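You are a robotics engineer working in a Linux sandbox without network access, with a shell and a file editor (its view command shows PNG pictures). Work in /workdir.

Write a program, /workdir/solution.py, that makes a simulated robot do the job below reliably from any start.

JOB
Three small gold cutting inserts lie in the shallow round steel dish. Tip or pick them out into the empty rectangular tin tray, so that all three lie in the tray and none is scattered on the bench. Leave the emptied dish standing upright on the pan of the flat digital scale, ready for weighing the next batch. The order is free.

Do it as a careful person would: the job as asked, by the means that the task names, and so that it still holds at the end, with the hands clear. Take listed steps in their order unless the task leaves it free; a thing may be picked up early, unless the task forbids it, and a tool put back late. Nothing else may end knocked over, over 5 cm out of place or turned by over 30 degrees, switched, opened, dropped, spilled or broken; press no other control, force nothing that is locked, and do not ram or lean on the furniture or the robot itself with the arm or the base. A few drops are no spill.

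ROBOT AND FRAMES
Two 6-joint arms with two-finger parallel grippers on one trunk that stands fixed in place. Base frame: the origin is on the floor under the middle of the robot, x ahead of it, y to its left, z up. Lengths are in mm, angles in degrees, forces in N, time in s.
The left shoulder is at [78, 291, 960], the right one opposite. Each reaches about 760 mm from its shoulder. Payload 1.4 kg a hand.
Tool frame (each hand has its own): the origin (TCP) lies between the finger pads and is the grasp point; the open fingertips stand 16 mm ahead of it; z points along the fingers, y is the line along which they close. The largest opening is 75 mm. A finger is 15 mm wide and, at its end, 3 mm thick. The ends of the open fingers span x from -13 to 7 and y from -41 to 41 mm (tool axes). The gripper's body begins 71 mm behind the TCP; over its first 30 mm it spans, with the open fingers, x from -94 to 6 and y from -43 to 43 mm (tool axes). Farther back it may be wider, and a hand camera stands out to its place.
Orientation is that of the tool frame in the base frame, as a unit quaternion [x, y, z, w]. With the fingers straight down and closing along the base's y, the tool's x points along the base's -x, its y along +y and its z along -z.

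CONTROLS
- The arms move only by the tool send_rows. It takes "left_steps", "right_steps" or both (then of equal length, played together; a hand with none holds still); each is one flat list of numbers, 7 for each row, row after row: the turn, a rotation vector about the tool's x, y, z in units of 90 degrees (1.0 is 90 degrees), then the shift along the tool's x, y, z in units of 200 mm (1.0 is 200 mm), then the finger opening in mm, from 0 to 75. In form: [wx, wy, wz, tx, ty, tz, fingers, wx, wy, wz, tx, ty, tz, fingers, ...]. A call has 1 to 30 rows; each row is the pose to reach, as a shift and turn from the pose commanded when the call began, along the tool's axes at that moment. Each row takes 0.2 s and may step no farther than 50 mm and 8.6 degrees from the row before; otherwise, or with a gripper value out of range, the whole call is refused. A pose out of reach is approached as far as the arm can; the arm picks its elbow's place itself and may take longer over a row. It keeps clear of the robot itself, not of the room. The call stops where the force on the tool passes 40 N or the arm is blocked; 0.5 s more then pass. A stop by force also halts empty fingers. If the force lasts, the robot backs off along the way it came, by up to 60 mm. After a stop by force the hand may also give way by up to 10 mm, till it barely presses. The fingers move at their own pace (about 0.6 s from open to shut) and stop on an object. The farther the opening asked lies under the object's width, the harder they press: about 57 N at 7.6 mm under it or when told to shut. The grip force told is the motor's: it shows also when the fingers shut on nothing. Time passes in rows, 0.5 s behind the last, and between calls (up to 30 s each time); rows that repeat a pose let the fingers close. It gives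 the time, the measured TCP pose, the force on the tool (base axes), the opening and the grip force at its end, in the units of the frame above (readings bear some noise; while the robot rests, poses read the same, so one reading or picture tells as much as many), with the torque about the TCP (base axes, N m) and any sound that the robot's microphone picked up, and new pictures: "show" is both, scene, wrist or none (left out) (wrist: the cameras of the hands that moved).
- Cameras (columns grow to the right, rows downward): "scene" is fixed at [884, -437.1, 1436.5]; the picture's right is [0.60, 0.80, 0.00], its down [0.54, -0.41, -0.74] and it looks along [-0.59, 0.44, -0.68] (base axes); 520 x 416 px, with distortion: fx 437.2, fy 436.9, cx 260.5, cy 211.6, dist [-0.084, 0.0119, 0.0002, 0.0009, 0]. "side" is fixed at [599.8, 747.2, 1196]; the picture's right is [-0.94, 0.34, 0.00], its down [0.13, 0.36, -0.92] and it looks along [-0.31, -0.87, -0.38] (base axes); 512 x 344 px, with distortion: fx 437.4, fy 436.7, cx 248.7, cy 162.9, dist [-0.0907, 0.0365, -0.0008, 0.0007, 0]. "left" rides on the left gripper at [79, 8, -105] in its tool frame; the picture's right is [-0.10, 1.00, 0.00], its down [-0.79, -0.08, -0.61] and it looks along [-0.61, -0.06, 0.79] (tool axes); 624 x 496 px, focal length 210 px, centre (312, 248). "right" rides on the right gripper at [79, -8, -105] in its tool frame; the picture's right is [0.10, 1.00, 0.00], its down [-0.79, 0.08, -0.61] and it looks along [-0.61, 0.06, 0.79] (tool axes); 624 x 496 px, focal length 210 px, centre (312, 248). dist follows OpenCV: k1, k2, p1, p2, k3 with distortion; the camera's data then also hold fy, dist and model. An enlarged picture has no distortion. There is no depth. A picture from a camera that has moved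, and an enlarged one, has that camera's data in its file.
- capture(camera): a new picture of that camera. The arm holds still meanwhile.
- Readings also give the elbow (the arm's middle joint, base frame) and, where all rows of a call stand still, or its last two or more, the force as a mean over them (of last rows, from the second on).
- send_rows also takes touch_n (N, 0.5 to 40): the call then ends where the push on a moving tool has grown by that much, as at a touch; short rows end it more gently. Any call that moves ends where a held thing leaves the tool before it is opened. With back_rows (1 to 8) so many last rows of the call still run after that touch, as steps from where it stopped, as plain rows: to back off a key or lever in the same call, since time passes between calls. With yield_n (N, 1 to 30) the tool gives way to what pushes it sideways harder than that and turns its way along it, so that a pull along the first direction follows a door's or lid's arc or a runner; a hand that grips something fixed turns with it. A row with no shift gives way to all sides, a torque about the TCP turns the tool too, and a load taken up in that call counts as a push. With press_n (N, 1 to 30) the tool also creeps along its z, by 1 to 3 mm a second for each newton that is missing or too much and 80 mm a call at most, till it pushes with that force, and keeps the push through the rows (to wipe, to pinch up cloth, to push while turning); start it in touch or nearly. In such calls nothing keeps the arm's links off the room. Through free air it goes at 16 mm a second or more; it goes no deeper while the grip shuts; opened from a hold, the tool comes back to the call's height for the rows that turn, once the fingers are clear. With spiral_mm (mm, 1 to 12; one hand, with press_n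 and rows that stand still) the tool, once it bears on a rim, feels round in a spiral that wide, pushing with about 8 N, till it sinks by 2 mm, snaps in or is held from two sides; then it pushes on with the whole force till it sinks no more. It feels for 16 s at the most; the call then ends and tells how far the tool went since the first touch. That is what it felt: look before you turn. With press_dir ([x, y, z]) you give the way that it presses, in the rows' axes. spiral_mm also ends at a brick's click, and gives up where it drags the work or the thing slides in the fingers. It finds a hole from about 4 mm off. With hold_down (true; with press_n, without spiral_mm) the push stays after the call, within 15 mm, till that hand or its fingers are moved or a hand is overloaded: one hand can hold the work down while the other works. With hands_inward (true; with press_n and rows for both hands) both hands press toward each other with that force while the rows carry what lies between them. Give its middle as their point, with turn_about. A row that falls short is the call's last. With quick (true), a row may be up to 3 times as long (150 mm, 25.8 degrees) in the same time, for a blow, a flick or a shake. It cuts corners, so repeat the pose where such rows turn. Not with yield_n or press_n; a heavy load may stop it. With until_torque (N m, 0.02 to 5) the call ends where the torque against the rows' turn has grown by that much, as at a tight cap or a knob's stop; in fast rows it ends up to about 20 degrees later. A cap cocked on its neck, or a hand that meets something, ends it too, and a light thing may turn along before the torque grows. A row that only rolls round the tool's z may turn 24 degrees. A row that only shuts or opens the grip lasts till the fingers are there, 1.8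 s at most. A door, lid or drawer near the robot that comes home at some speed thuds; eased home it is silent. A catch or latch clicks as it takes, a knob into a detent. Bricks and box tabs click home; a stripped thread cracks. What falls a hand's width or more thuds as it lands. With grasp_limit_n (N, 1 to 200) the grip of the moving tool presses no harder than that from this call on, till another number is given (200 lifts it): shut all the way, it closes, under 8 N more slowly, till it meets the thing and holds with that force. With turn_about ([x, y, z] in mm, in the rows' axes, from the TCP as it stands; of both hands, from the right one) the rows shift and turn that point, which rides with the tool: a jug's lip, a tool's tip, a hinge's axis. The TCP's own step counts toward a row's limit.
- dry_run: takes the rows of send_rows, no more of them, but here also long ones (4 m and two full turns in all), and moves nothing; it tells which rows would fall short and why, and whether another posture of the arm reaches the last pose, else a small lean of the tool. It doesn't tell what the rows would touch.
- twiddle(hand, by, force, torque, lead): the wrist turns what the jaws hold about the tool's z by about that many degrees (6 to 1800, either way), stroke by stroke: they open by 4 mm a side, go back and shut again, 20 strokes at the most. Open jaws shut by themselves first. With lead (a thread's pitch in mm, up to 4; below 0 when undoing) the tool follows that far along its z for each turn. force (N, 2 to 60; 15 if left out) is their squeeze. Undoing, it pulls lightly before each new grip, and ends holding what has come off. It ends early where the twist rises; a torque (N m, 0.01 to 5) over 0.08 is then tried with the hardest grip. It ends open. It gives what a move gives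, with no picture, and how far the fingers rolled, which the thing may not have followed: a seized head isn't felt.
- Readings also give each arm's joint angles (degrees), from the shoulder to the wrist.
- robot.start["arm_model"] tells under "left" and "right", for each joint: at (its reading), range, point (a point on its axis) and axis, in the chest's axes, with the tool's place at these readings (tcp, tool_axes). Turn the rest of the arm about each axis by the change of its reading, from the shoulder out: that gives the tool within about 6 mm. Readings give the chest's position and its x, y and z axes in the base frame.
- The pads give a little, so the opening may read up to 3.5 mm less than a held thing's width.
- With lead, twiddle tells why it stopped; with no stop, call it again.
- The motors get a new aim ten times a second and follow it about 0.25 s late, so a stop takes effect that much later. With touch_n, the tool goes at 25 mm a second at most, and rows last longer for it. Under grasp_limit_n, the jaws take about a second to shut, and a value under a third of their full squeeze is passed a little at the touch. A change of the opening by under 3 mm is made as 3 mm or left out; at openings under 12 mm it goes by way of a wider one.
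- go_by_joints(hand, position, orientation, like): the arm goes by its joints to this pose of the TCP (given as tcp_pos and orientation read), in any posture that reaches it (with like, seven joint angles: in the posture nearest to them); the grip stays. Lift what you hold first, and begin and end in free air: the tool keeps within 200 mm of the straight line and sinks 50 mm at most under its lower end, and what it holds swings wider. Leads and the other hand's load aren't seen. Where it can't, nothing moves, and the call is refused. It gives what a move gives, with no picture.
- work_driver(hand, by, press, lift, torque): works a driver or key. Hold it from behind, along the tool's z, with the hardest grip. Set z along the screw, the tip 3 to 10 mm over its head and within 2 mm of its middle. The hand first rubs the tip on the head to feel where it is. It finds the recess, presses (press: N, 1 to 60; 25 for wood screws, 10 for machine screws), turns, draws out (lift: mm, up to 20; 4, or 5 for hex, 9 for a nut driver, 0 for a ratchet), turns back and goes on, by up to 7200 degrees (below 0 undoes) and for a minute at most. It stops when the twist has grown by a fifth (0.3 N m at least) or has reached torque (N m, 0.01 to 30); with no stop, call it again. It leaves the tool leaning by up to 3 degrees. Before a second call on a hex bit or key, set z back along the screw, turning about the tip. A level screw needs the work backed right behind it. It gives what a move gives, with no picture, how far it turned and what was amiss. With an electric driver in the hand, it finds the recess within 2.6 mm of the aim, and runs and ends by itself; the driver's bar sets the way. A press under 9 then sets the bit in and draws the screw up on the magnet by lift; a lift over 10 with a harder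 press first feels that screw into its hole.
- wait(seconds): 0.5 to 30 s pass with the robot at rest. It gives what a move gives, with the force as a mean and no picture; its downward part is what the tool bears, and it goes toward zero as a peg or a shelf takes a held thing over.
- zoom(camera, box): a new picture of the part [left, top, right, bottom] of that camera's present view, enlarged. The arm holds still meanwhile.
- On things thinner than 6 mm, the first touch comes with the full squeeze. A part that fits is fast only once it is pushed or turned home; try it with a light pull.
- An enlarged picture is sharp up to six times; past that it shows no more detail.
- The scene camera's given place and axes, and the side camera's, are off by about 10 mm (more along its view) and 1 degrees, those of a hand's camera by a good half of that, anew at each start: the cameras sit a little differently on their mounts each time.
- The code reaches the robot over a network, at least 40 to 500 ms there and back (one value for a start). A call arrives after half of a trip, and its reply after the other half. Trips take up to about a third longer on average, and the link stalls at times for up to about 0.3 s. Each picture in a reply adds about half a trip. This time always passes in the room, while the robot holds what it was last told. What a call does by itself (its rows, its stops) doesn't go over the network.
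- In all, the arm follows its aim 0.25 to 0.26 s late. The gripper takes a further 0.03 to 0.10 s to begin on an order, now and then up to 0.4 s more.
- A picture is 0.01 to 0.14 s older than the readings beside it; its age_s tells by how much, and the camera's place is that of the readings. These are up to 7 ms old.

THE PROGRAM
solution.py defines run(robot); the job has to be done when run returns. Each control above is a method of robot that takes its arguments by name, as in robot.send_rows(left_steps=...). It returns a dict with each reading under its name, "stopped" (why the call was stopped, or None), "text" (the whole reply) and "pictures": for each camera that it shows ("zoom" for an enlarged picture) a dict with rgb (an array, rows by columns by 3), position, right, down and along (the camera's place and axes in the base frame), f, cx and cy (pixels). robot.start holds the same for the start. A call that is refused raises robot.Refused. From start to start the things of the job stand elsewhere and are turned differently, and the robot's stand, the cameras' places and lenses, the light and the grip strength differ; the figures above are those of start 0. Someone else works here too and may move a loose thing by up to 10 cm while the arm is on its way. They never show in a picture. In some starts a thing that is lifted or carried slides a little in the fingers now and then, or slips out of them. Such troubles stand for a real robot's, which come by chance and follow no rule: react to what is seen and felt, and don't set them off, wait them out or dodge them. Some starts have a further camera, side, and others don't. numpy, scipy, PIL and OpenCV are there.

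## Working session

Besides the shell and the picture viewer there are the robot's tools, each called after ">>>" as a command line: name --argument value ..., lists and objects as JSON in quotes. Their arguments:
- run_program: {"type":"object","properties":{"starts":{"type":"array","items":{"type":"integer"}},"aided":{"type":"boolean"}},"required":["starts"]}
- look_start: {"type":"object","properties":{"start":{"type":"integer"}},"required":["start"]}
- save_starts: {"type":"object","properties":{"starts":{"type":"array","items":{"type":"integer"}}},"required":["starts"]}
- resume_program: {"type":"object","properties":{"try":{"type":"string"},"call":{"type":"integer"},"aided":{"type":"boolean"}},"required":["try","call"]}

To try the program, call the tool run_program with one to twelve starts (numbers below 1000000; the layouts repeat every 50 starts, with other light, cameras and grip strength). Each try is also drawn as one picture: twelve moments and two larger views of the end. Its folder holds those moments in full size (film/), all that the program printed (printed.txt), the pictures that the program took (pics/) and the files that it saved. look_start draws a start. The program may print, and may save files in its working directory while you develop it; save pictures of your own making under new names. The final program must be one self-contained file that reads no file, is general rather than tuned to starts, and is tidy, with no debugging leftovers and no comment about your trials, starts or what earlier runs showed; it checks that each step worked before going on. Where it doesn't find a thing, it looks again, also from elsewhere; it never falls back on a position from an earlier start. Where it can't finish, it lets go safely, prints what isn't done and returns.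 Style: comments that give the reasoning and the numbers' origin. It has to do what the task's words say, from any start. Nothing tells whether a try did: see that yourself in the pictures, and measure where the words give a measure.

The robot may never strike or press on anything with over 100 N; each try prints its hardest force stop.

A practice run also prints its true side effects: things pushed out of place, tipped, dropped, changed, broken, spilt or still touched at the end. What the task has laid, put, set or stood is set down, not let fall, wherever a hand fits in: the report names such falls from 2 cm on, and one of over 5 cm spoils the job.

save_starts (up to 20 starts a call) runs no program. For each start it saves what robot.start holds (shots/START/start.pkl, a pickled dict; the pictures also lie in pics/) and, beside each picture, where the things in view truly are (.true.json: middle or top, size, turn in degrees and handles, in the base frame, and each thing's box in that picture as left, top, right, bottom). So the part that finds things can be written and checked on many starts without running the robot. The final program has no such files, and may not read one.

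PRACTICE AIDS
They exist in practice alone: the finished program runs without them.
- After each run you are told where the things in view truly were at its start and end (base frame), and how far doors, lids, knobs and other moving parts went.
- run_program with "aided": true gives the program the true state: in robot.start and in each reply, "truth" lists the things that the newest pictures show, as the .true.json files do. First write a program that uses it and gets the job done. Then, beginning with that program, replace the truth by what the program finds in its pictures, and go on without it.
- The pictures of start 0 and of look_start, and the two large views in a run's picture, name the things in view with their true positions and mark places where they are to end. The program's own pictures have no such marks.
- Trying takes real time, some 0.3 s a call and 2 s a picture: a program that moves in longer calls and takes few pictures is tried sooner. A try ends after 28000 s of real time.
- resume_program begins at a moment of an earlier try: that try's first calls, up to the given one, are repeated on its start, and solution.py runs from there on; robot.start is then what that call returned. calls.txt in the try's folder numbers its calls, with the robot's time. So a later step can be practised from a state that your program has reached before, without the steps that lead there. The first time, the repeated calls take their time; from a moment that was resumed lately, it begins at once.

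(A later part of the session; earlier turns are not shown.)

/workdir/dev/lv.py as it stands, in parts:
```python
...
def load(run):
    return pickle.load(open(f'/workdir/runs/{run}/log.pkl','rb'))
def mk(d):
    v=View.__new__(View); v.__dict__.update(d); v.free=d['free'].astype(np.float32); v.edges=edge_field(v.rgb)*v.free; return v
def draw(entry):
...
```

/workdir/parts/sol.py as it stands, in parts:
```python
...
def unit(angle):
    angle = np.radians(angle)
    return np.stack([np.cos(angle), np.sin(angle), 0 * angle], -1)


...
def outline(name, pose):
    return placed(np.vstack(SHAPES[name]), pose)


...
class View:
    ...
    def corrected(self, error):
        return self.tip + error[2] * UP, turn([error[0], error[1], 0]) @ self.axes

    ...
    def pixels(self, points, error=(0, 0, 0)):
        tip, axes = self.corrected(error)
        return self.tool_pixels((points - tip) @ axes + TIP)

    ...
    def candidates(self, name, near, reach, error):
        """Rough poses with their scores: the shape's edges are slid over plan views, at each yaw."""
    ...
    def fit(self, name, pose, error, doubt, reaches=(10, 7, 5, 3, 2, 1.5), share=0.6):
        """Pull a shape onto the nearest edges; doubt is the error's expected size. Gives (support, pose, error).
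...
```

View /workdir/runs/018_start17007/film.png

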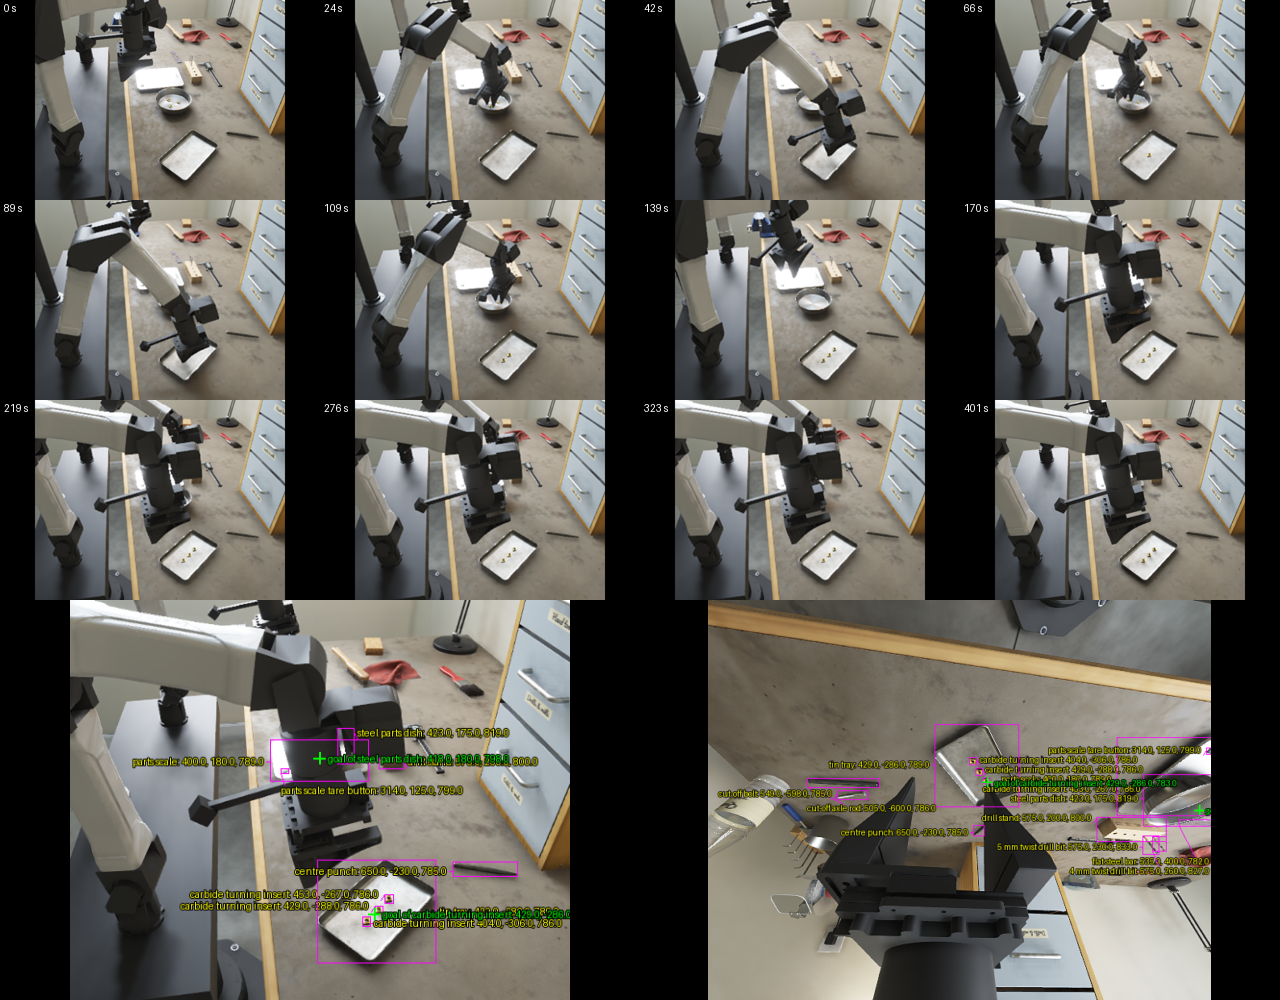

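```bash
cd /workdir && cat dev/lv.py; awk '/FAULT/{exit} /see_dish_on_pan l/{f=1} f' runs/018_start17007/out.txt | cut -c1-200 | grep -E 'search|see_dish|take|carry|grip' | head -70; python3 dev/lv.py a 018_start17007:87,88,98,108
```

```text
import sys, pickle, numpy as np, cv2
sys.path.insert(0,'/workdir/parts')
import sol
from sol import *
def load(run):
    return pickle.load(open(f'/workdir/runs/{run}/log.pkl','rb'))
def mk(d):
    v=View.__new__(View); v.__dict__.update(d); v.free=d['free'].astype(np.float32); v.edges=edge_field(v.rgb)*v.free; return v
def draw(entry):
    name,d,a,r=entry; v=mk(d); im=v.rgb.copy()
    def dots(p,c,rad=1):
        for x,y in p.reshape(-1,2):
            if abs(x)<5000 and abs(y)<5000: cv2.circle(im,(int(round(x)),int(round(y))),rad,c,-1)
    if name in('search','confirm'):
        dots(v.pixels(outline(a[0],r[1])[::2,0],r[2]),(255,0,0))
    if name=='inserts':
        for i in r: dots(v.pixels(i[:3]+4*UP),(255,0,255),3)
        dots(v.tool_pixels(finger_outline(v.opening)[::2,0]),(0,255,0))
        dots(v.tool_pixels(TIP),(0,255,255),3)
    return im
if __name__=='__main__':
    ims=[]
    for arg in sys.argv[2:]:
        run,ks=arg.split(':'); L=load(run)
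        for k in ks.split(','):
            im=cv2.resize(draw(L[int(k)]),(520,414),interpolation=cv2.INTER_AREA); cv2.putText(im,f'{run} L{k}',(5,18),0,0.55,(255,255,0),2); ims.append(im)
    n=min(3,len(ims))
    while len(ims)%n: ims.append(ims[0]*0)
    cv2.imwrite('/workdir/view/'+sys.argv[1]+'.png',np.vstack([np.hstack(ims[i:i+n]) for i in range(0,len(ims),n)])[...,::-1])
> see_dish_on_pan l
#103 search dish [433.  -35.4 780.   -4.6] 250 (4,4,6) -> (0.74,[425.9 -42.7 780.   -1.3],[ 1.5  2.9 -1.9])  [L39]
#106 search scale [450. 200. 780.   0.] 250 (1.50,1.50,5) -> (0.73,[401.9 172.1 780.   -0.5],[ 0.2  0.5 -0.9])  [L41]
#106 see_dish_on_pan l -> False  
> take_dish l
#108 search dish [0. 0. 0. 0.] 130 (4,4,10) -> (0.70,[ 0.5  8.3  0.  -4.1],[ 0.9  2.2 -1. ])  [L42]
#108 see_dish -> True foot [429.1 -35.5 780.3] up [-2.2  0.9] 
#111 search dish [0. 0. 0. 0.] 30 (1.50,1.50,5) -> (0.69,[2.1 8.8 0.  3.7],[-0.7 -0.8 -2.6])  [L43]
#111 see_dish -> True foot [430.9 -26.5 782.8] up [-1.4  0.2] 
#112 grip 36 -> None tip [467.2  19.9 804.4] press -1.4 w 36.0 rise -2.8 lean 20 elb 76 
#113 take_dish l -> False  
> see_dish_on_pan l
#115 search dish [430.9 -26.5 782.8   0. ] 250 (1.50,1.50,5) -> (0.73,[421.7 -37.2 782.8  -0. ],[ 0.2  0.5 -1.5])  [L45]
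#117 search scale [401.9 172.1 780.   -0.5] 250 (1.50,1.50,5) -> (0.75,[398.9 168.9 780.   -0.8],[-0.3 -0.2  1.6])  [L47]
#117 see_dish_on_pan l -> False  
> take_dish l
#119 search dish [0. 0. 0. 0.] 130 (4,4,10) -> (0.70,[ 6.3  3.8 -0.  -2. ],[1.2 0.2 2.3])  [L48]
#119 see_dish -> True foot [428.2 -35.  781.6] up [-1.6  1.5] 
#123 search dish [0. 0. 0. 0.] 30 (1.50,1.50,5) -> (0.71,[2.5 7.6 0.  4.7],[-0.7 -1.  -3.1])  [L49]
#123 see_dish -> True foot [430.3 -27.  784.6] up [-0.6  0.7] 
#124 grip 0 -> None tip [462.9  18.5 816.1] press 10.2 w 2.5 rise -2.7 lean 23 elb 82 
#124 take_dish l -> True  
> carry_to_pan l
#126 search dish [0. 0. 0. 0.] 30 (6,6,10) -> (0.48,[-2.4  1.6 -0.   5.7],[-0.2 -0.8  2.8])  [L50]
#126 see_dish -> False foot [430.  -14.7 792.3] up [-0.  -2.7] 
#126 carry_to_pan l -> False  
#137 grip 36 -> None tip [470.2  22.9 822.4] press 3.2 w 35.6 rise -2.7 lean 21 elb 78 
> see_dish_on_pan l
#140 search dish [0. 0. 0. 0.] 250 (4,4,6) -> (0.71,[-0.7 -4.5  0.   3.3],[ 1.9 -1.2 -0.3])  [L52]
#140 search dish [0. 0. 0. 0.] 250 (4,4,6) -> (0.70,[ -0.4 -11.1  -0.    1.1],[-1.3 -2.5  3. ])  [L53]
#140 search dish [0. 0. 0. 0.] 250 (4,4,6) -> (0.61,[-33.5  -7.7  -0.    2. ],[-2.1  3.7  3.4])  [L54]
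#140 search dish [0. 0. 0. 0.] 250 (4,4,6) -> (0.68,[  7.3 -45.7  -0.    0.6],[-7.9 -3.   2.7])  [L55]
#140 search dish [0. 0. 0. 0.] 250 (4,4,6) -> (0.67,[ 34.9 -21.7  -0.    0.9],[-1.9 -8.6  3.3])  [L56]
#140 search dish [0. 0. 0. 0.] 250 (4,4,6) -> (0.61,[-10.   26.   -0.   -0.5],[ 6.3 -2.   1.7])  [L57]
#140 see_dish -> True foot [424.6 -26.5 781.4] up [1.2 1.9] 
#142 search scale [398.9 168.9 780.   -0.8] 250 (1.50,1.50,5) -> (0.75,[398.4 169.7 780.   -0.9],[ 0.2  0.  -0.4])  [L59]
#142 see_dish_on_pan l -> False  
> take_dish l
#144 search dish [0. 0. 0. 0.] 130 (4,4,10) -> (0.67,[ 3.9  4.5 -0.   0.6],[0.6 2.2 1.3])  [L60]
#144 see_dish -> True foot [431.2 -22.9 779. ] up [-0.9  2.5] 
#147 search dish [0. 0. 0. 0.] 30 (1.50,1.50,5) -> (0.68,[2.3 6.6 0.  6. ],[-0.8 -1.  -2.5])  [L61]
#147 see_dish -> True foot [433.1 -15.9 781.2] up [0.1 1.7] 
#148 grip 0 -> None tip [465.4  33.9 806.6] press 4.7 w 2.5 rise -3.0 lean 23 elb 81 
#148 take_dish l -> True  
> carry_to_pan l
#150 search dish [0. 0. 0. 0.] 30 (6,6,10) -> (0.63,[-3.3 -1.6  0.   0.3],[-4.7  1.4 -4.9])  [L62]
#150 see_dish -> True foot [431.5  -2.7 792.8] up [-1.4 -6.6] 
#152 search dish [0. 0. 0. 0.] 30 (6,6,10) -> (0.67,[0.4 1.5 0.  1.1],[-0.5  0.5 -1.9])  [L63]
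#152 see_dish -> True foot [433.7 -13.8 812.2] up [-0.8 -1.6] 
```

View /workdir/view/a.png

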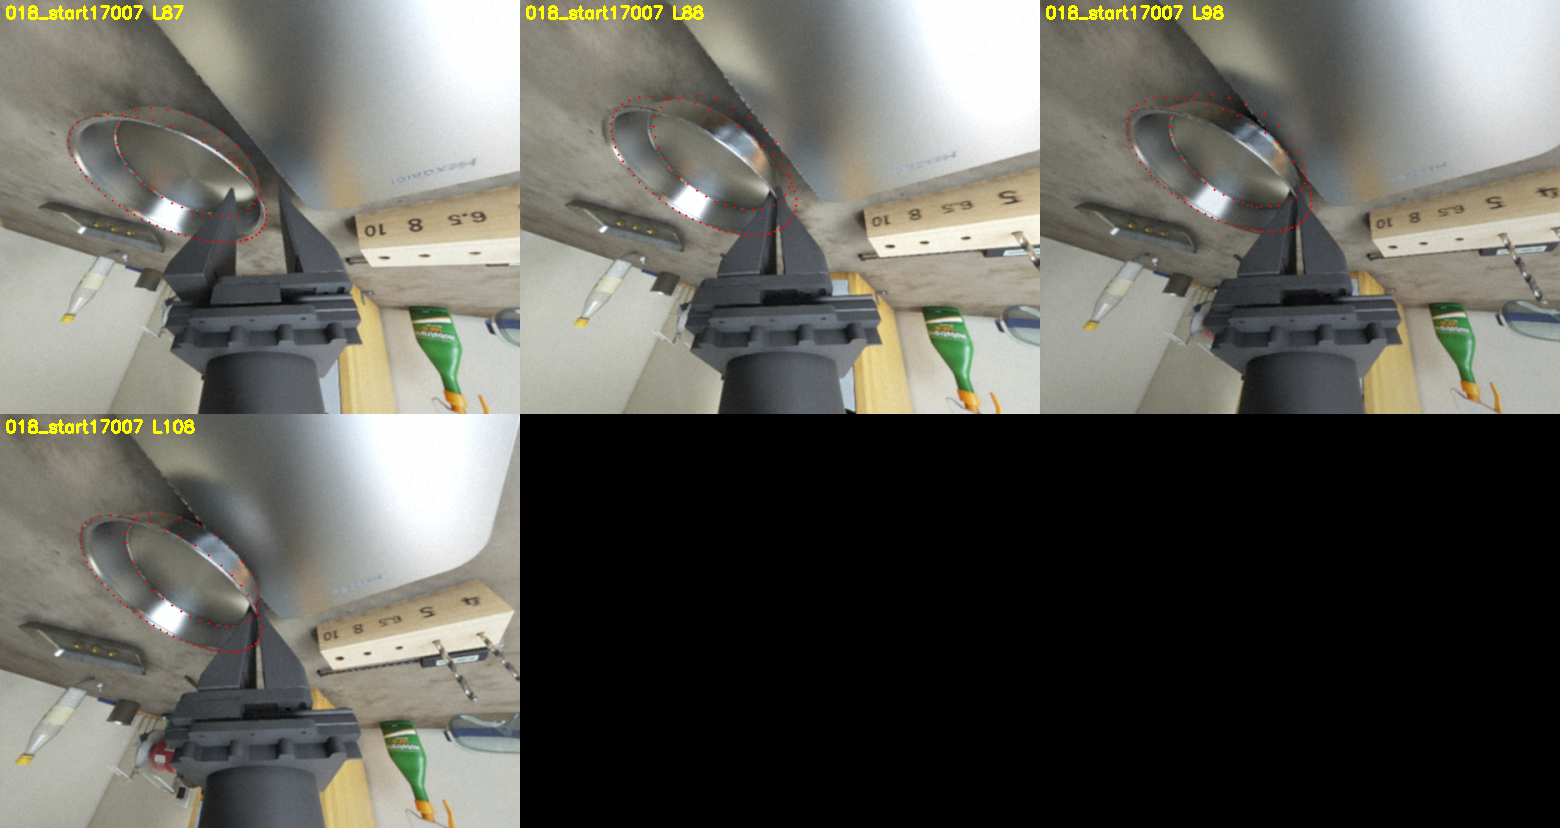

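```bash
cd /workdir && grep camera_place runs/018_start17007/out.txt; cat > dev/brute.py <<'EOF'
import sys; sys.path.insert(0,'/workdir/dev')
from lv import *
np.set_printoptions(precision=1,suppress=True,linewidth=200)
run=sys.argv[1]; L=load(run); ims=[]
for k in map(int,sys.argv[2].split(',')):
    name,d,a,r=L[k]; v=mk(d); res=[]
    for tx in range(-15,16,3):
        for ty in range(-15,16,3):
            for h in (-10,0,10):
                e=np.array([tx,ty,h],float)
                c=sorted(v.candidates('dish',np.zeros(4),30,e),key=lambda c:-c[0])
                if c: res.append((c[0][0],e,v.fit('dish',c[0][1],e,(6,6,10))))
    res.sort(key=lambda x:-x[2][0])
    print(k,'was %.2f'%r[0],r[1],r[2])
    for s,e,f in res[:4]: print('   rough %.1f'%s,e,'%.2f'%f[0],f[1],f[2])
    res2=sorted(res,key=lambda x:-x[0])
    for s,e,f in res2[:4]: print('   by rough %.1f'%s,e,'%.2f'%f[0],f[1],f[2])
    ims.append(draw((name,d,a,res[0][2]))[60:330,40:400])
cv2.imwrite('/workdir/view/a.png',cv2.resize(np.hstack(ims),None,fx=1.5,fy=1.5)[...,::-1])
EOF
python3 dev/brute.py 018_start17007 50,88,98
```

```text
#3 camera_place -> ([  80.1   -0.4 -106.1],0.88)  [L0]
#102 camera_place -> ([  78.5   10.5 -105.1],0.64)  [L38]
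#105 camera_place -> ([  78.5   10.7 -105.1],0.73)  [L40]
#115 camera_place -> ([  79.7   10.4 -104.1],0.66)  [L44]
#117 camera_place -> ([  78.4   10.7 -105.8],0.70)  [L46]
#140 camera_place -> ([  78.1   10.4 -105.4],0.73)  [L51]
#142 camera_place -> ([  77.9   10.4 -103. ],0.65)  [L58]
#162 camera_place -> ([  78.7   10.5 -103.7],0.70)  [L65]
#164 camera_place -> ([  78.5   10.7 -106.3],0.80)  [L72]
50 was 0.48 [-2.4  1.6 -0.   5.7] [-0.2 -0.8  2.8]
   rough 21.8 [ -9.  -6. -10.] 0.64 [-3.6 -4.4  0.   1.9] [-6.   2.2 -7.9]
   rough 33.4 [ -6.  -3. -10.] 0.64 [-3.7 -4.7  0.   2.6] [-5.9  2.3 -7.8]
   rough 33.5 [-3. -6.  0.] 0.64 [-3.6 -4.9  0.   1.9] [-5.8  2.1 -7.4]
   rough 41.0 [-3.  0.  0.] 0.64 [-3.9 -5.1  0.   2.7] [-5.8  2.3 -7.4]
   by rough 46.1 [ 3. -3. 10.] 0.48 [-1.6 -0.6 -0.   1.2] [ 0.7 -0.9  5.8]
   by rough 45.2 [ 3.  3. 10.] 0.43 [-9.4 -3.9 -0.  -0.3] [0.3 3.5 3.6]
   by rough 45.1 [ 3.  9. 10.] 0.41 [-11.  -11.5  -0.    0.3] [0.9 7.2 6.2]
   by rough 44.8 [ 6.  0. 10.] 0.44 [-4.4  1.1 -0.   1.8] [-0.5  0.8  1.6]
88 was 0.46 [ 0.8  4.2 -0.  -1.6] [0.9 1.6 2.9]
   rough 32.8 [ 0.  6. 10.] 0.61 [  0.1 -10.4  -0.   -1.2] [-2.7  3.2  0.9]
   rough 20.0 [ -9.  -3. -10.] 0.61 [-1.9 -1.7  0.   5.3] [-4.7  2.1 -5.6]
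   rough 29.5 [ -3.  12. -10.] 0.60 [ 0.2 -9.8 -0.  -4.7] [-3.   3.5  0.1]
   rough 34.7 [-3.  6.  0.] 0.60 [ 0.2 -9.9 -0.  -0.3] [-2.9  3.4  0.3]
   by rough 47.8 [ 6.  0. 10.] 0.42 [ 0.6  9.3 -0.  -0.4] [ 0.3 -1.1  1.3]
   by rough 46.2 [ 3. -3. 10.] 0.44 [ 1.5  8.9 -0.  -1.7] [ 0.5 -2.   2.5]
   by rough 45.8 [ 3. -6. 10.] 0.46 [ 3.4  9.8 -0.  -3.1] [ 1.5 -3.5  4.7]
   by rough 45.7 [ 6. -3. 10.] 0.46 [ 3.4 10.2 -0.   0.1] [ 1.5 -3.6  4.5]
98 was 0.52 [-1.7  2.7 -0.   0.4] [-0.1  1.8  5. ]
   rough 34.2 [-3.  6.  0.] 0.64 [-1.3 -3.2  0.   0.8] [-5.2  3.4 -3.5]
   rough 31.3 [-3.  3. 10.] 0.64 [-1.4 -3.4  0.   0.9] [-5.2  3.4 -3.5]
   rough 33.4 [ -6.   6. -10.] 0.64 [-1.4 -2.9  0.   0.8] [-5.2  3.3 -3.6]
   rough 33.5 [ 0.  6. 10.] 0.64 [-1.3 -3.4  0.   1. ] [-5.   3.2 -3.1]
   by rough 46.6 [ 6. 15. 10.] 0.46 [-13.4  -1.5  -0.    3.3] [ 0.7 10.6  4.2]
   by rough 44.2 [ 6. 12. 10.] 0.38 [-23.    0.3  -0.   -0.6] [ 0.2 12.   0. ]
   by rough 43.8 [ 3.  3. 10.] 0.45 [-7.5  0.2 -0.  -3. ] [-0.3  5.3  4.1]
   by rough 43.7 [ 6. -6. 10.] 0.34 [-2.4 25.2 -0.   2.8] [3.3 1.2 1.5]
```

View /workdir/view/a.png

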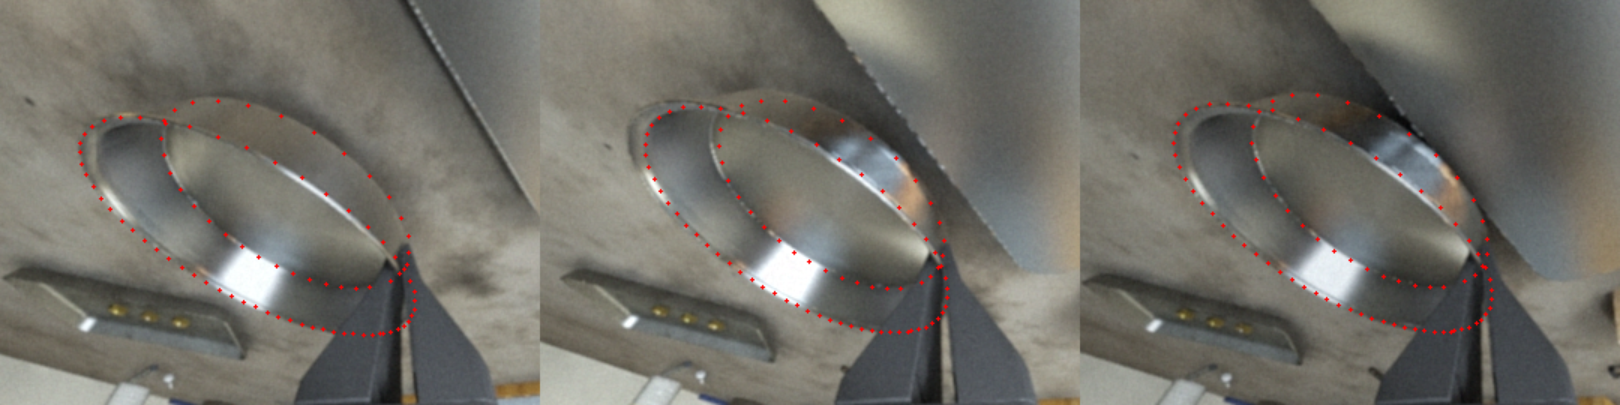

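```bash
cd /workdir && cat > dev/stats_dish.py <<'EOF'
import glob,re,collections,numpy as np
S=collections.defaultdict(list)
for f in sorted(glob.glob('/workdir/runs/01[3-9]_*/out.txt')+glob.glob('/workdir/runs/0[2-9]*_*/out.txt')):
    run=f.split('/')[-2]
    for l in open(f):
        m=re.match(r'#\d+ (search|confirm) (\w+) \[(.*?)\] (\d+ )?\((.*?)\) -> \(([\d.]+),\[(.*?)\],\[(.*?)\]\).*\[L(\d+)\]',l)
        if not m: continue
        own=m[3].strip()=='0. 0. 0. 0.'
        key=(m[1],m[2],'own' if own else 'bench',(m[4] or '').strip(),m[5] if own else '')
        S[key].append((float(m[6]),run,int(m[9])))
for k,v in sorted(S.items()):
    a=np.array([x[0] for x in v]); print(k,len(a),np.percentile(a,[0,2,10,50,90]).round(2)); print('     ',[(x[0],x[1][4:].replace('start',x[1][:3]+'_'),x[2]) for x in sorted(v)[:9]])
EOF
python3 dev/stats_dish.py
```

```text
('confirm', 'scale', 'bench', '', '') 11 [0.08 0.16 0.47 0.78 0.83]
      [(0.08, '018_10019', 49), (0.47, '018_11025', 48), (0.75, '018_10019', 64), (0.77, '018_17007', 112), (0.78, '018_11025', 63), (0.78, '018_726', 51), (0.79, '018_18012', 56), (0.8, '018_18012', 72), (0.82, '018_14021', 70)]
('search', 'dish', 'bench', '130', '') 296 [0.3  0.81 0.83 0.86 0.88]
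      [(0.3, '014_7034', 8), (0.72, '018_214', 9), (0.77, '015_4037', 15), (0.8, '018_14021', 9), (0.81, '013_778', 8), (0.81, '015_13038', 9), (0.81, '016_13038', 9), (0.81, '016_8013', 18), (0.81, '018_14021', 18)]
('search', 'dish', 'bench', '250', '') 230 [0.49 0.72 0.76 0.83 0.86]
      [(0.49, '014_7034', 52), (0.59, '017_573', 1), (0.62, '014_7034', 9), (0.71, '014_7034', 53), (0.71, '018_11025', 40), (0.72, '016_11025', 41), (0.72, '016_13038', 39), (0.72, '017_11025', 1), (0.73, '013_214', 40)]
('search', 'dish', 'own', '130', '4,4,10') 59 [0.29 0.67 0.71 0.78 0.82]
      [(0.29, '014_7034', 51), (0.67, '018_17007', 60), (0.69, '018_17007', 86), (0.7, '018_17007', 42), (0.7, '018_17007', 48), (0.71, '014_7034', 85), (0.71, '018_17007', 106), (0.72, '014_7034', 70), (0.72, '016_13038', 42)]
('search', 'dish', 'own', '250', '4,4,6') 354 [0.28 0.33 0.56 0.71 0.78]
      [(0.28, '015_14039', 49), (0.29, '018_17007', 71), (0.31, '018_17007', 68), (0.31, '018_17007', 69), (0.32, '018_17007', 66), (0.32, '018_17007', 67), (0.33, '014_5032', 49), (0.33, '018_17007', 70), (0.34, '014_6033', 53)]
('search', 'dish', 'own', '30', '1.50,1.50,5') 65 [0.52 0.61 0.69 0.75 0.81]
      [(0.52, '018_17007', 133), (0.6, '018_1003', 56), (0.63, '018_214', 63), (0.67, '018_17007', 107), (0.68, '018_17007', 61), (0.68, '018_18012', 51), (0.69, '018_17007', 43), (0.7, '016_8013', 47), (0.7, '018_17007', 87)]
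('search', 'dish', 'own', '30', '6,6,10') 248 [0.46 0.66 0.7  0.76 0.79]
      [(0.46, '018_17007', 88), (0.48, '018_17007', 50), (0.52, '018_17007', 98), (0.63, '018_17007', 62), (0.64, '018_17007', 108), (0.66, '016_9015', 57), (0.67, '016_13038', 44), (0.67, '018_17007', 63), (0.68, '016_10019', 47)]
('search', 'scale', 'bench', '130', '') 96 [0.35 0.39 0.47 0.75 0.86]
      [(0.35, '016_11025', 49), (0.39, '013_726', 50), (0.39, '017_11025', 16), (0.42, '016_11025', 57), (0.42, '017_726', 12), (0.43, '016_10019', 59), (0.45, '016_9015', 59), (0.45, '017_573', 13), (0.47, '016_10019', 51)]
('search', 'scale', 'bench', '250', '') 87 [0.73 0.75 0.78 0.83 0.87]
      [(0.73, '018_17007', 41), (0.75, '018_17007', 47), (0.75, '018_17007', 59), (0.75, '018_17007', 105), (0.76, '018_17007', 85), (0.77, '016_11025', 42), (0.77, '016_13038', 40), (0.77, '018_17007', 95), (0.77, '018_17007', 132)]
('search', 'tray', 'bench', '130', '') 271 [0.56 0.63 0.79 0.83 0.86]
      [(0.56, '014_7034', 17), (0.61, '015_13038', 79), (0.62, '013_420', 7), (0.62, '015_13038', 71), (0.63, '015_13038', 73), (0.63, '015_13038', 77), (0.64, '015_13038', 69), (0.65, '015_13038', 75), (0.68, '018_1003', 6)]
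('search', 'tray', 'bench', '250', '') 129 [0.47 0.52 0.66 0.84 0.88]
      [(0.47, '015_13038', 96), (0.48, '015_13038', 82), (0.5, '015_13038', 91), (0.53, '015_13038', 84), (0.53, '015_13038', 95), (0.54, '015_13038', 87), (0.54, '015_13038', 93), (0.57, '015_13038', 86), (0.57, '015_13038', 90)]
```

```bash
cd /workdir && python3 dev/lv.py a 018_start214:9,63 017_start573:1 018_start17007:133 018_start1003:56,6 013_start420:7 015_start13038:71,96
```

```text
(no output)
```

View /workdir/view/a.png

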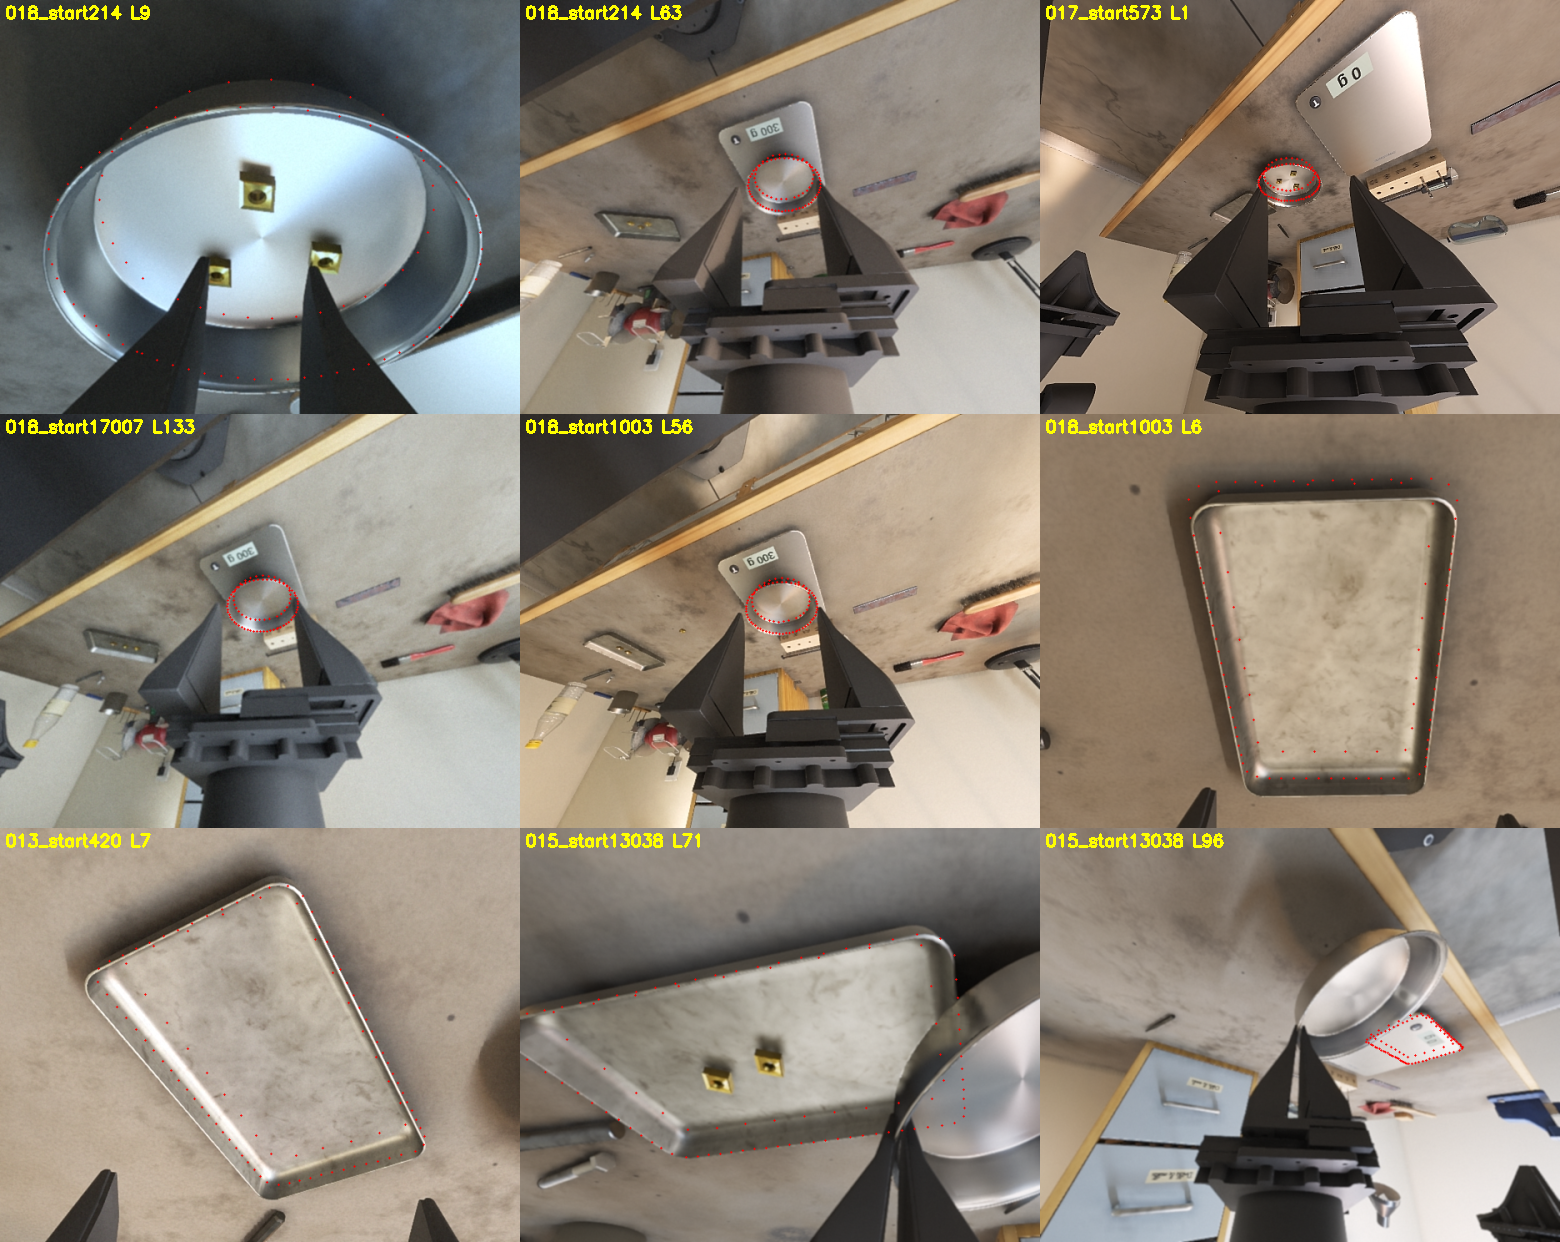

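```bash
cd /workdir && nproc && cp -r parts parts_bak_018 && cat > dev/bench_search.py <<'EOF'
import os; os.environ['OMP_NUM_THREADS']='1'; os.environ['OPENBLAS_NUM_THREADS']='1'
import sys, glob, time; sys.path.insert(0,'/workdir/dev')
from lv import *
cv2.setNumThreads(1)
from multiprocessing import Pool
def search2(self, name, near, reach, doubt, rounds=3):
    tilts = np.arange(-(doubt[0] // 2), doubt[0] // 2 + 1) * 2.5
    groups = [sorted(self.candidates(name, near, reach, np.array([a, b, 0])), key=lambda c: -c[0]) for a in tilts for b in tilts]
    rough = [c for g in groups for c in g[:1]] + sorted((c for g in groups for c in g[1:]), key=lambda c: -c[0])[:8] + [(0, near, np.zeros(3))]
    best = max((self.fit(name, pose, error, doubt) for _, pose, error in rough), key=lambda fit: fit[0])
    for _ in range(rounds):
        support, pose, error = best
        ray = (pose[:3] - self.eye(error)) @ self.corrected(error)[1]
        fits = [best]
        for other in error + np.vstack([np.diag([1, 1, 4]), -np.diag([1, 1, 4])]):
            eye, way = self.eye(other), self.corrected(other)[1] @ ray
            fits.append(self.fit(name, np.r_[eye + way * (pose[2] - eye[2]) / way[2], pose[3]], other, doubt, (3, 2, 1.5, 1.5)))
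        for step in 6 * unit(np.arange(0, 360, 90) + pose[3]):
            fits.append(self.fit(name, pose + np.r_[step, 0], error, doubt, (3, 2, 1.5, 1.5)))
        best = max(fits, key=lambda fit: fit[0])
        if best[0] < support + 0.02: break
    return best
def job(run):
    out=[]
    for k,(name,d,a,r) in enumerate(load(run)):
        if name!='search' or (a[0]=='scale' and a[2]==130): continue
        v=mk(d); t=time.process_time(); n=search2(v,*a); out.append((run,k,a,r,n,time.process_time()-t))
    return out
if __name__=='__main__':
    runs=[p.split('/')[-2] for p in sorted(glob.glob('/workdir/runs/01[3678]_*/log.pkl'))]
    with Pool(int(os.cpu_count())) as p: res=sum(p.map(job,runs,1),[])
    pickle.dump(res,open('/workdir/dev/bench_search.pkl','wb')); print(len(res))
EOF
time python3 dev/bench_search.py
```

```text
2
1142
real	4m53.726s
user	9m37.874s
sys	0m1.767s
```

```bash
cd /workdir && cat > dev/bench_show.py <<'EOF'
import pickle,collections,numpy as np
np.set_printoptions(precision=1,suppress=True,linewidth=200)
res=pickle.load(open('/workdir/dev/bench_search.pkl','rb'))
S=collections.defaultdict(list)
for run,k,a,r,n,t in res: S[(a[0],'own' if not np.any(a[1]) else 'bench',a[2],a[3])].append((r[0],n[0],t,run,k,np.linalg.norm(r[1][:2]-n[1][:2]),n))
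for key,v in sorted(S.items()):
    o,n,t=[np.array([x[i] for x in v]) for i in range(3)]
    print(key,len(v),'old',np.percentile(o,[0,2,10,50]).round(2)*100,'new',np.percentile(n,[0,2,10,50]).round(2)*100,'t %.2f'%t.mean(),'gain>.05: %d loss>.02: %d'%((n-o>.05).sum(),(o-n>.02).sum()))
    if key[2]!=250 or key[1]!='own':
        for x in sorted(v,key=lambda x:x[1])[:4]: print('      %.2f -> %.2f'%x[:2],x[3],x[4],'moved %.0f'%x[5],x[6][2])
EOF
python3 dev/bench_show.py
```

```text
('dish', 'bench', 130, (1.5, 1.5, 5)) 177 old [72. 81. 83. 86.] new [72. 81. 83. 86.] t 0.16 gain>.05: 0 loss>.02: 0
      0.72 -> 0.72 018_start214 9 moved 0 [ 0.3  0.8 -2.6]
      0.80 -> 0.80 018_start14021 9 moved 0 [-0.6 -0.  -2.3]
      0.81 -> 0.81 018_start14021 18 moved 1 [-0.1 -0.2  1.3]
      0.81 -> 0.81 016_start13038 9 moved 0 [-0.2 -0.2 -0.5]
('dish', 'bench', 250, (1.5, 1.5, 5)) 92 old [73. 75. 78. 83.] new [74. 75. 79. 83.] t 0.16 gain>.05: 0 loss>.02: 0
      0.74 -> 0.74 016_start9015 52 moved 2 [-0.3  0.   1.3]
      0.73 -> 0.74 018_start17007 45 moved 5 [ 0.2  0.  -0.6]
      0.76 -> 0.76 017_start10019 2 moved 0 [ 0.6  0.2 -0.1]
      0.77 -> 0.77 016_start13038 30 moved 0 [-0.3  0.1 -0.7]
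('dish', 'bench', 250, (4, 4, 6)) 55 old [59. 71. 73. 78.] new [59. 71. 73. 79.] t 0.85 gain>.05: 0 loss>.02: 0
      0.59 -> 0.59 017_start573 1 moved 0 [-1.1 -2.6  0.7]
      0.71 -> 0.71 018_start11025 40 moved 0 [ 1.  -2.9  3.7]
      0.72 -> 0.72 016_start11025 41 moved 0 [ 2.5 -3.5  2.4]
      0.72 -> 0.72 017_start11025 1 moved 0 [ 2.  -3.7  3.2]
('dish', 'own', 30, (1.5, 1.5, 5)) 49 old [52. 60. 68. 75.] new [52. 60. 70. 76.] t 0.08 gain>.05: 2 loss>.02: 0
      0.52 -> 0.52 018_start17007 133 moved 0 [0.  0.1 0.1]
      0.60 -> 0.60 018_start1003 56 moved 0 [ 0.  -0.1  0.1]
      0.63 -> 0.63 018_start214 63 moved 0 [ 0.  -0.   0.6]
      0.67 -> 0.67 018_start17007 107 moved 0 [-0.5 -0.7 -0.2]
('dish', 'own', 30, (6, 6, 10)) 183 old [46. 63. 70. 76.] new [61. 65. 70. 76.] t 0.80 gain>.05: 4 loss>.02: 0
      0.46 -> 0.61 018_start17007 88 moved 9 [-3.8  1.5 -3.4]
      0.63 -> 0.63 018_start17007 62 moved 1 [-4.8  1.3 -5.7]
      0.48 -> 0.64 018_start17007 50 moved 6 [-5.9  2.1 -7.5]
      0.52 -> 0.65 018_start17007 98 moved 6 [-5.1  3.2 -3.3]
('dish', 'own', 130, (4, 4, 10)) 42 old [67. 68. 71. 78.] new [67. 69. 72. 78.] t 0.61 gain>.05: 0 loss>.02: 0
      0.67 -> 0.67 018_start17007 60 moved 0 [0.4 2.  0.8]
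      0.69 -> 0.69 018_start17007 86 moved 2 [-1.5  3.2 -1.3]
      0.70 -> 0.70 018_start17007 48 moved 0 [1.2 0.2 2.3]
      0.70 -> 0.70 018_start17007 42 moved 0 [ 1.2  1.9 -0.6]
('dish', 'own', 250, (4, 4, 6)) 222 old [29. 33. 58. 72.] new [31. 50. 59. 72.] t 0.86 gain>.05: 13 loss>.02: 0
('scale', 'bench', 250, (1.5, 1.5, 5)) 67 old [73. 75. 77. 83.] new [73. 75. 77. 83.] t 0.46 gain>.05: 0 loss>.02: 0
      0.73 -> 0.73 018_start17007 41 moved 0 [ 0.2  0.5 -0.9]
      0.75 -> 0.75 018_start17007 105 moved 0 [-0.1 -0.1  0.5]
      0.75 -> 0.75 018_start17007 59 moved 0 [ 0.2  0.  -0.4]
      0.75 -> 0.75 018_start17007 47 moved 0 [-0.3 -0.2  1.6]
('tray', 'bench', 130, (1.5, 1.5, 5)) 181 old [62. 72. 79. 82.] new [68. 78. 80. 83.] t 0.27 gain>.05: 6 loss>.02: 0
      0.68 -> 0.68 018_start1003 6 moved 0 [-0.1 -0.4  0.2]
      0.71 -> 0.71 018_start214 13 moved 0 [ 0.3 -0.   3.9]
      0.72 -> 0.73 018_start214 22 moved 7 [ 0.2 -0.2  4.5]
      0.78 -> 0.78 018_start1003 29 moved 0 [ 0.1 -0.2  0.2]
('tray', 'bench', 250, (1.5, 1.5, 5)) 74 old [66. 72. 78. 84.] new [66. 72. 79. 84.] t 0.37 gain>.05: 5 loss>.02: 0
      0.66 -> 0.66 016_start8013 5 moved 0 [-0.3 -0.6  1.3]
      0.72 -> 0.72 013_start163 4 moved 0 [-0.5 -0.7  1.8]
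      0.72 -> 0.73 013_start573 5 moved 4 [ 0.   0.1 -0.1]
      0.74 -> 0.75 013_start420 5 moved 3 [-0.4 -0.7  1.4]
```

```bash
cd /workdir && cat > dev/brute2.py <<'EOF'
import sys; sys.path.insert(0,'/workdir/dev')
from lv import *
np.set_printoptions(precision=1,suppress=True,linewidth=200)
ims=[]; rng=np.random.default_rng(0)
for arg in sys.argv[1:]:
    run,k=arg.split(':'); name,d,a,r=load(run)[int(k)]; v=mk(d); res=[]
    for i in range(150):
        p=r[1]+np.r_[rng.uniform(-15,15,2),0,0]; e=rng.normal(0,1,3)*[1.5,1.5,6]
        res.append(v.fit(a[0],p,e,a[3],(5,3,2,1.5,1.5)))
    res.sort(key=lambda f:-f[0]); print(arg,'was %.2f'%r[0],r[1],r[2],'tip',v.tip)
    for f in res[:3]: print('    %.2f'%f[0],f[1],f[2])
    px=v.pixels(outline(a[0],r[1])[:,0]); x0,y0=np.maximum(px.min(0)-25,0).astype(int); x1,y1=(px.max(0)+25).astype(int)
    row=[]
    for f in (r,res[0]):
        im=v.rgb[y0:y1,x0:x1]; s=380/max(im.shape[:2]); im=cv2.resize(im,None,fx=s,fy=s,interpolation=cv2.INTER_CUBIC)
        for x,y in (v.pixels(outline(a[0],f[1])[::2,0],f[2])+0.5-[x0,y0])*s: cv2.circle(im,(int(x),int(y)),1,(255,0,0),-1)
        row.append(np.pad(im,((0,381-im.shape[0]),(0,381-im.shape[1]),(0,0))))
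    ims.append(np.vstack(row))
cv2.imwrite('/workdir/view/a.png',np.hstack(ims)[...,::-1])
EOF
python3 dev/brute2.py 018_start17007:133 018_start214:9 018_start1003:6 018_start214:13
python3 - <<'EOF'
import pickle,numpy as np
np.set_printoptions(precision=1,suppress=True,linewidth=200)
for run,k,a,r,n,t in pickle.load(open('/workdir/dev/bench_search.pkl','rb')):
    if a[2]==250 and not np.any(a[1]) and n[0]-r[0]>0.05: print(run,k,'%.2f %.2f'%(r[0],n[0]),r[1],n[1],n[2])
EOF
```

```text
018_start17007:133 was 0.52 [-2.7  1.9 -0.  -0.1] [0.  0.1 0.1] tip [-147.1   54.5  201.7]
    0.51 [-2.9  1.6 -0.  -0.5] [0.  0.  0.2]
    0.51 [-2.1  2.  -0.  -0.4] [0.  0.1 0.2]
    0.51 [-1.1  3.4 -0.   1.1] [0.  0.1 0.3]
018_start214:9 was 0.72 [428.5  33.2 780.   -1.3] [ 0.3  0.8 -2.6] tip [410.3   8.2 844.5]
    0.72 [428.7  33.2 780.   -0.7] [ 0.3  0.6 -2.8]
    0.71 [428.4  33.2 780.   -2.3] [ 0.2  0.8 -2.7]
    0.71 [429.   33.6 780.   -2.5] [ 0.4  0.9 -1.5]
018_start1003:6 was 0.68 [ 447.6 -351.9  780.    -0.3] [-0.  -1.5  0.3] tip [ 314.3 -333.7  998.8]
    0.85 [ 448.  -351.1  780.    -0.5] [ 0.2  0.2 -1.3]
    0.84 [ 449.  -352.3  780.    -0.3] [-0.1  0.2 -0.1]
    0.84 [ 448.8 -352.2  780.    -0.3] [-0.   0.2 -0.3]
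018_start214:13 was 0.71 [ 467.8 -216.1  780.    59.8] [ 0.3 -0.   3.9] tip [ 485.3 -217.9  827.4]
    0.78 [ 471.2 -206.9  780.    60. ] [ 1.9 -0.1  4.8]
    0.77 [ 471.2 -207.   780.    59.9] [ 1.8 -0.1  4.7]
    0.74 [ 469.9 -212.1  780.    59.9] [0.9 0.1 4.7]
013_start163 56 0.62 0.69 [11.  29.  -0.  -1.4] [-8.1 46.7 -0.   0.1] [8.7 0.7 0.9]
013_start369 53 0.56 0.62 [ -7.6 -16.6  -0.    5.3] [-37.9  -0.8  -0.    3. ] [1.1 6.6 1. ]
013_start420 59 0.58 0.66 [ -5.  -12.5  -0.    2.6] [-35.7   0.2  -0.    2.9] [1.4 6.4 1. ]
013_start573 54 0.59 0.69 [ -4.  -20.   -0.    3.2] [-39.   -5.6  -0.    2.9] [0.7 7.5 1.5]
013_start573 57 0.65 0.71 [27.2 -0.7 -0.   5.3] [ 1.6 23.7 -0.   0.5] [ 8.2 -0.   0.2]
013_start624 55 0.59 0.67 [30.1  3.1 -0.   1.7] [ 0.1 26.9 -0.   1. ] [8.5 0.1 0. ]
016_start10019 55 0.72 0.80 [  1.4 -17.3  -0.    1.2] [42.6 -6.5 -0.  -2.9] [ 0.3 -9.4  2.4]
016_start15009 55 0.61 0.66 [18.5 15.3 -0.   4.1] [-1.4 33.6 -0.   1.3] [8.2 0.3 0.4]
018_start1003 51 0.56 0.63 [ -8.4 -17.4  -0.    3.4] [-28.8  -9.5  -0.    0.8] [-0.3  3.9  1.2]
018_start17007 66 0.32 0.50 [-23.6 -42.6  -0.    1.2] [  36.3 -190.3   -0.     1.8] [-0.8  0.5  0.4]
018_start17007 70 0.33 0.50 [-18.5 -35.3  -0.   -0.7] [  50.7 -193.5   -0.     0.6] [-3.1 -1.1  1. ]
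018_start17007 71 0.29 0.44 [-38.6  -9.    0.   -0.5] [  40.1 -175.9    0.    -0.4] [ 4.   1.8 -0.9]
018_start726 55 0.62 0.68 [-33.8   2.8  -0.    3.8] [-37.5   9.5  -0.    1.2] [0.9 6.8 1.3]
```

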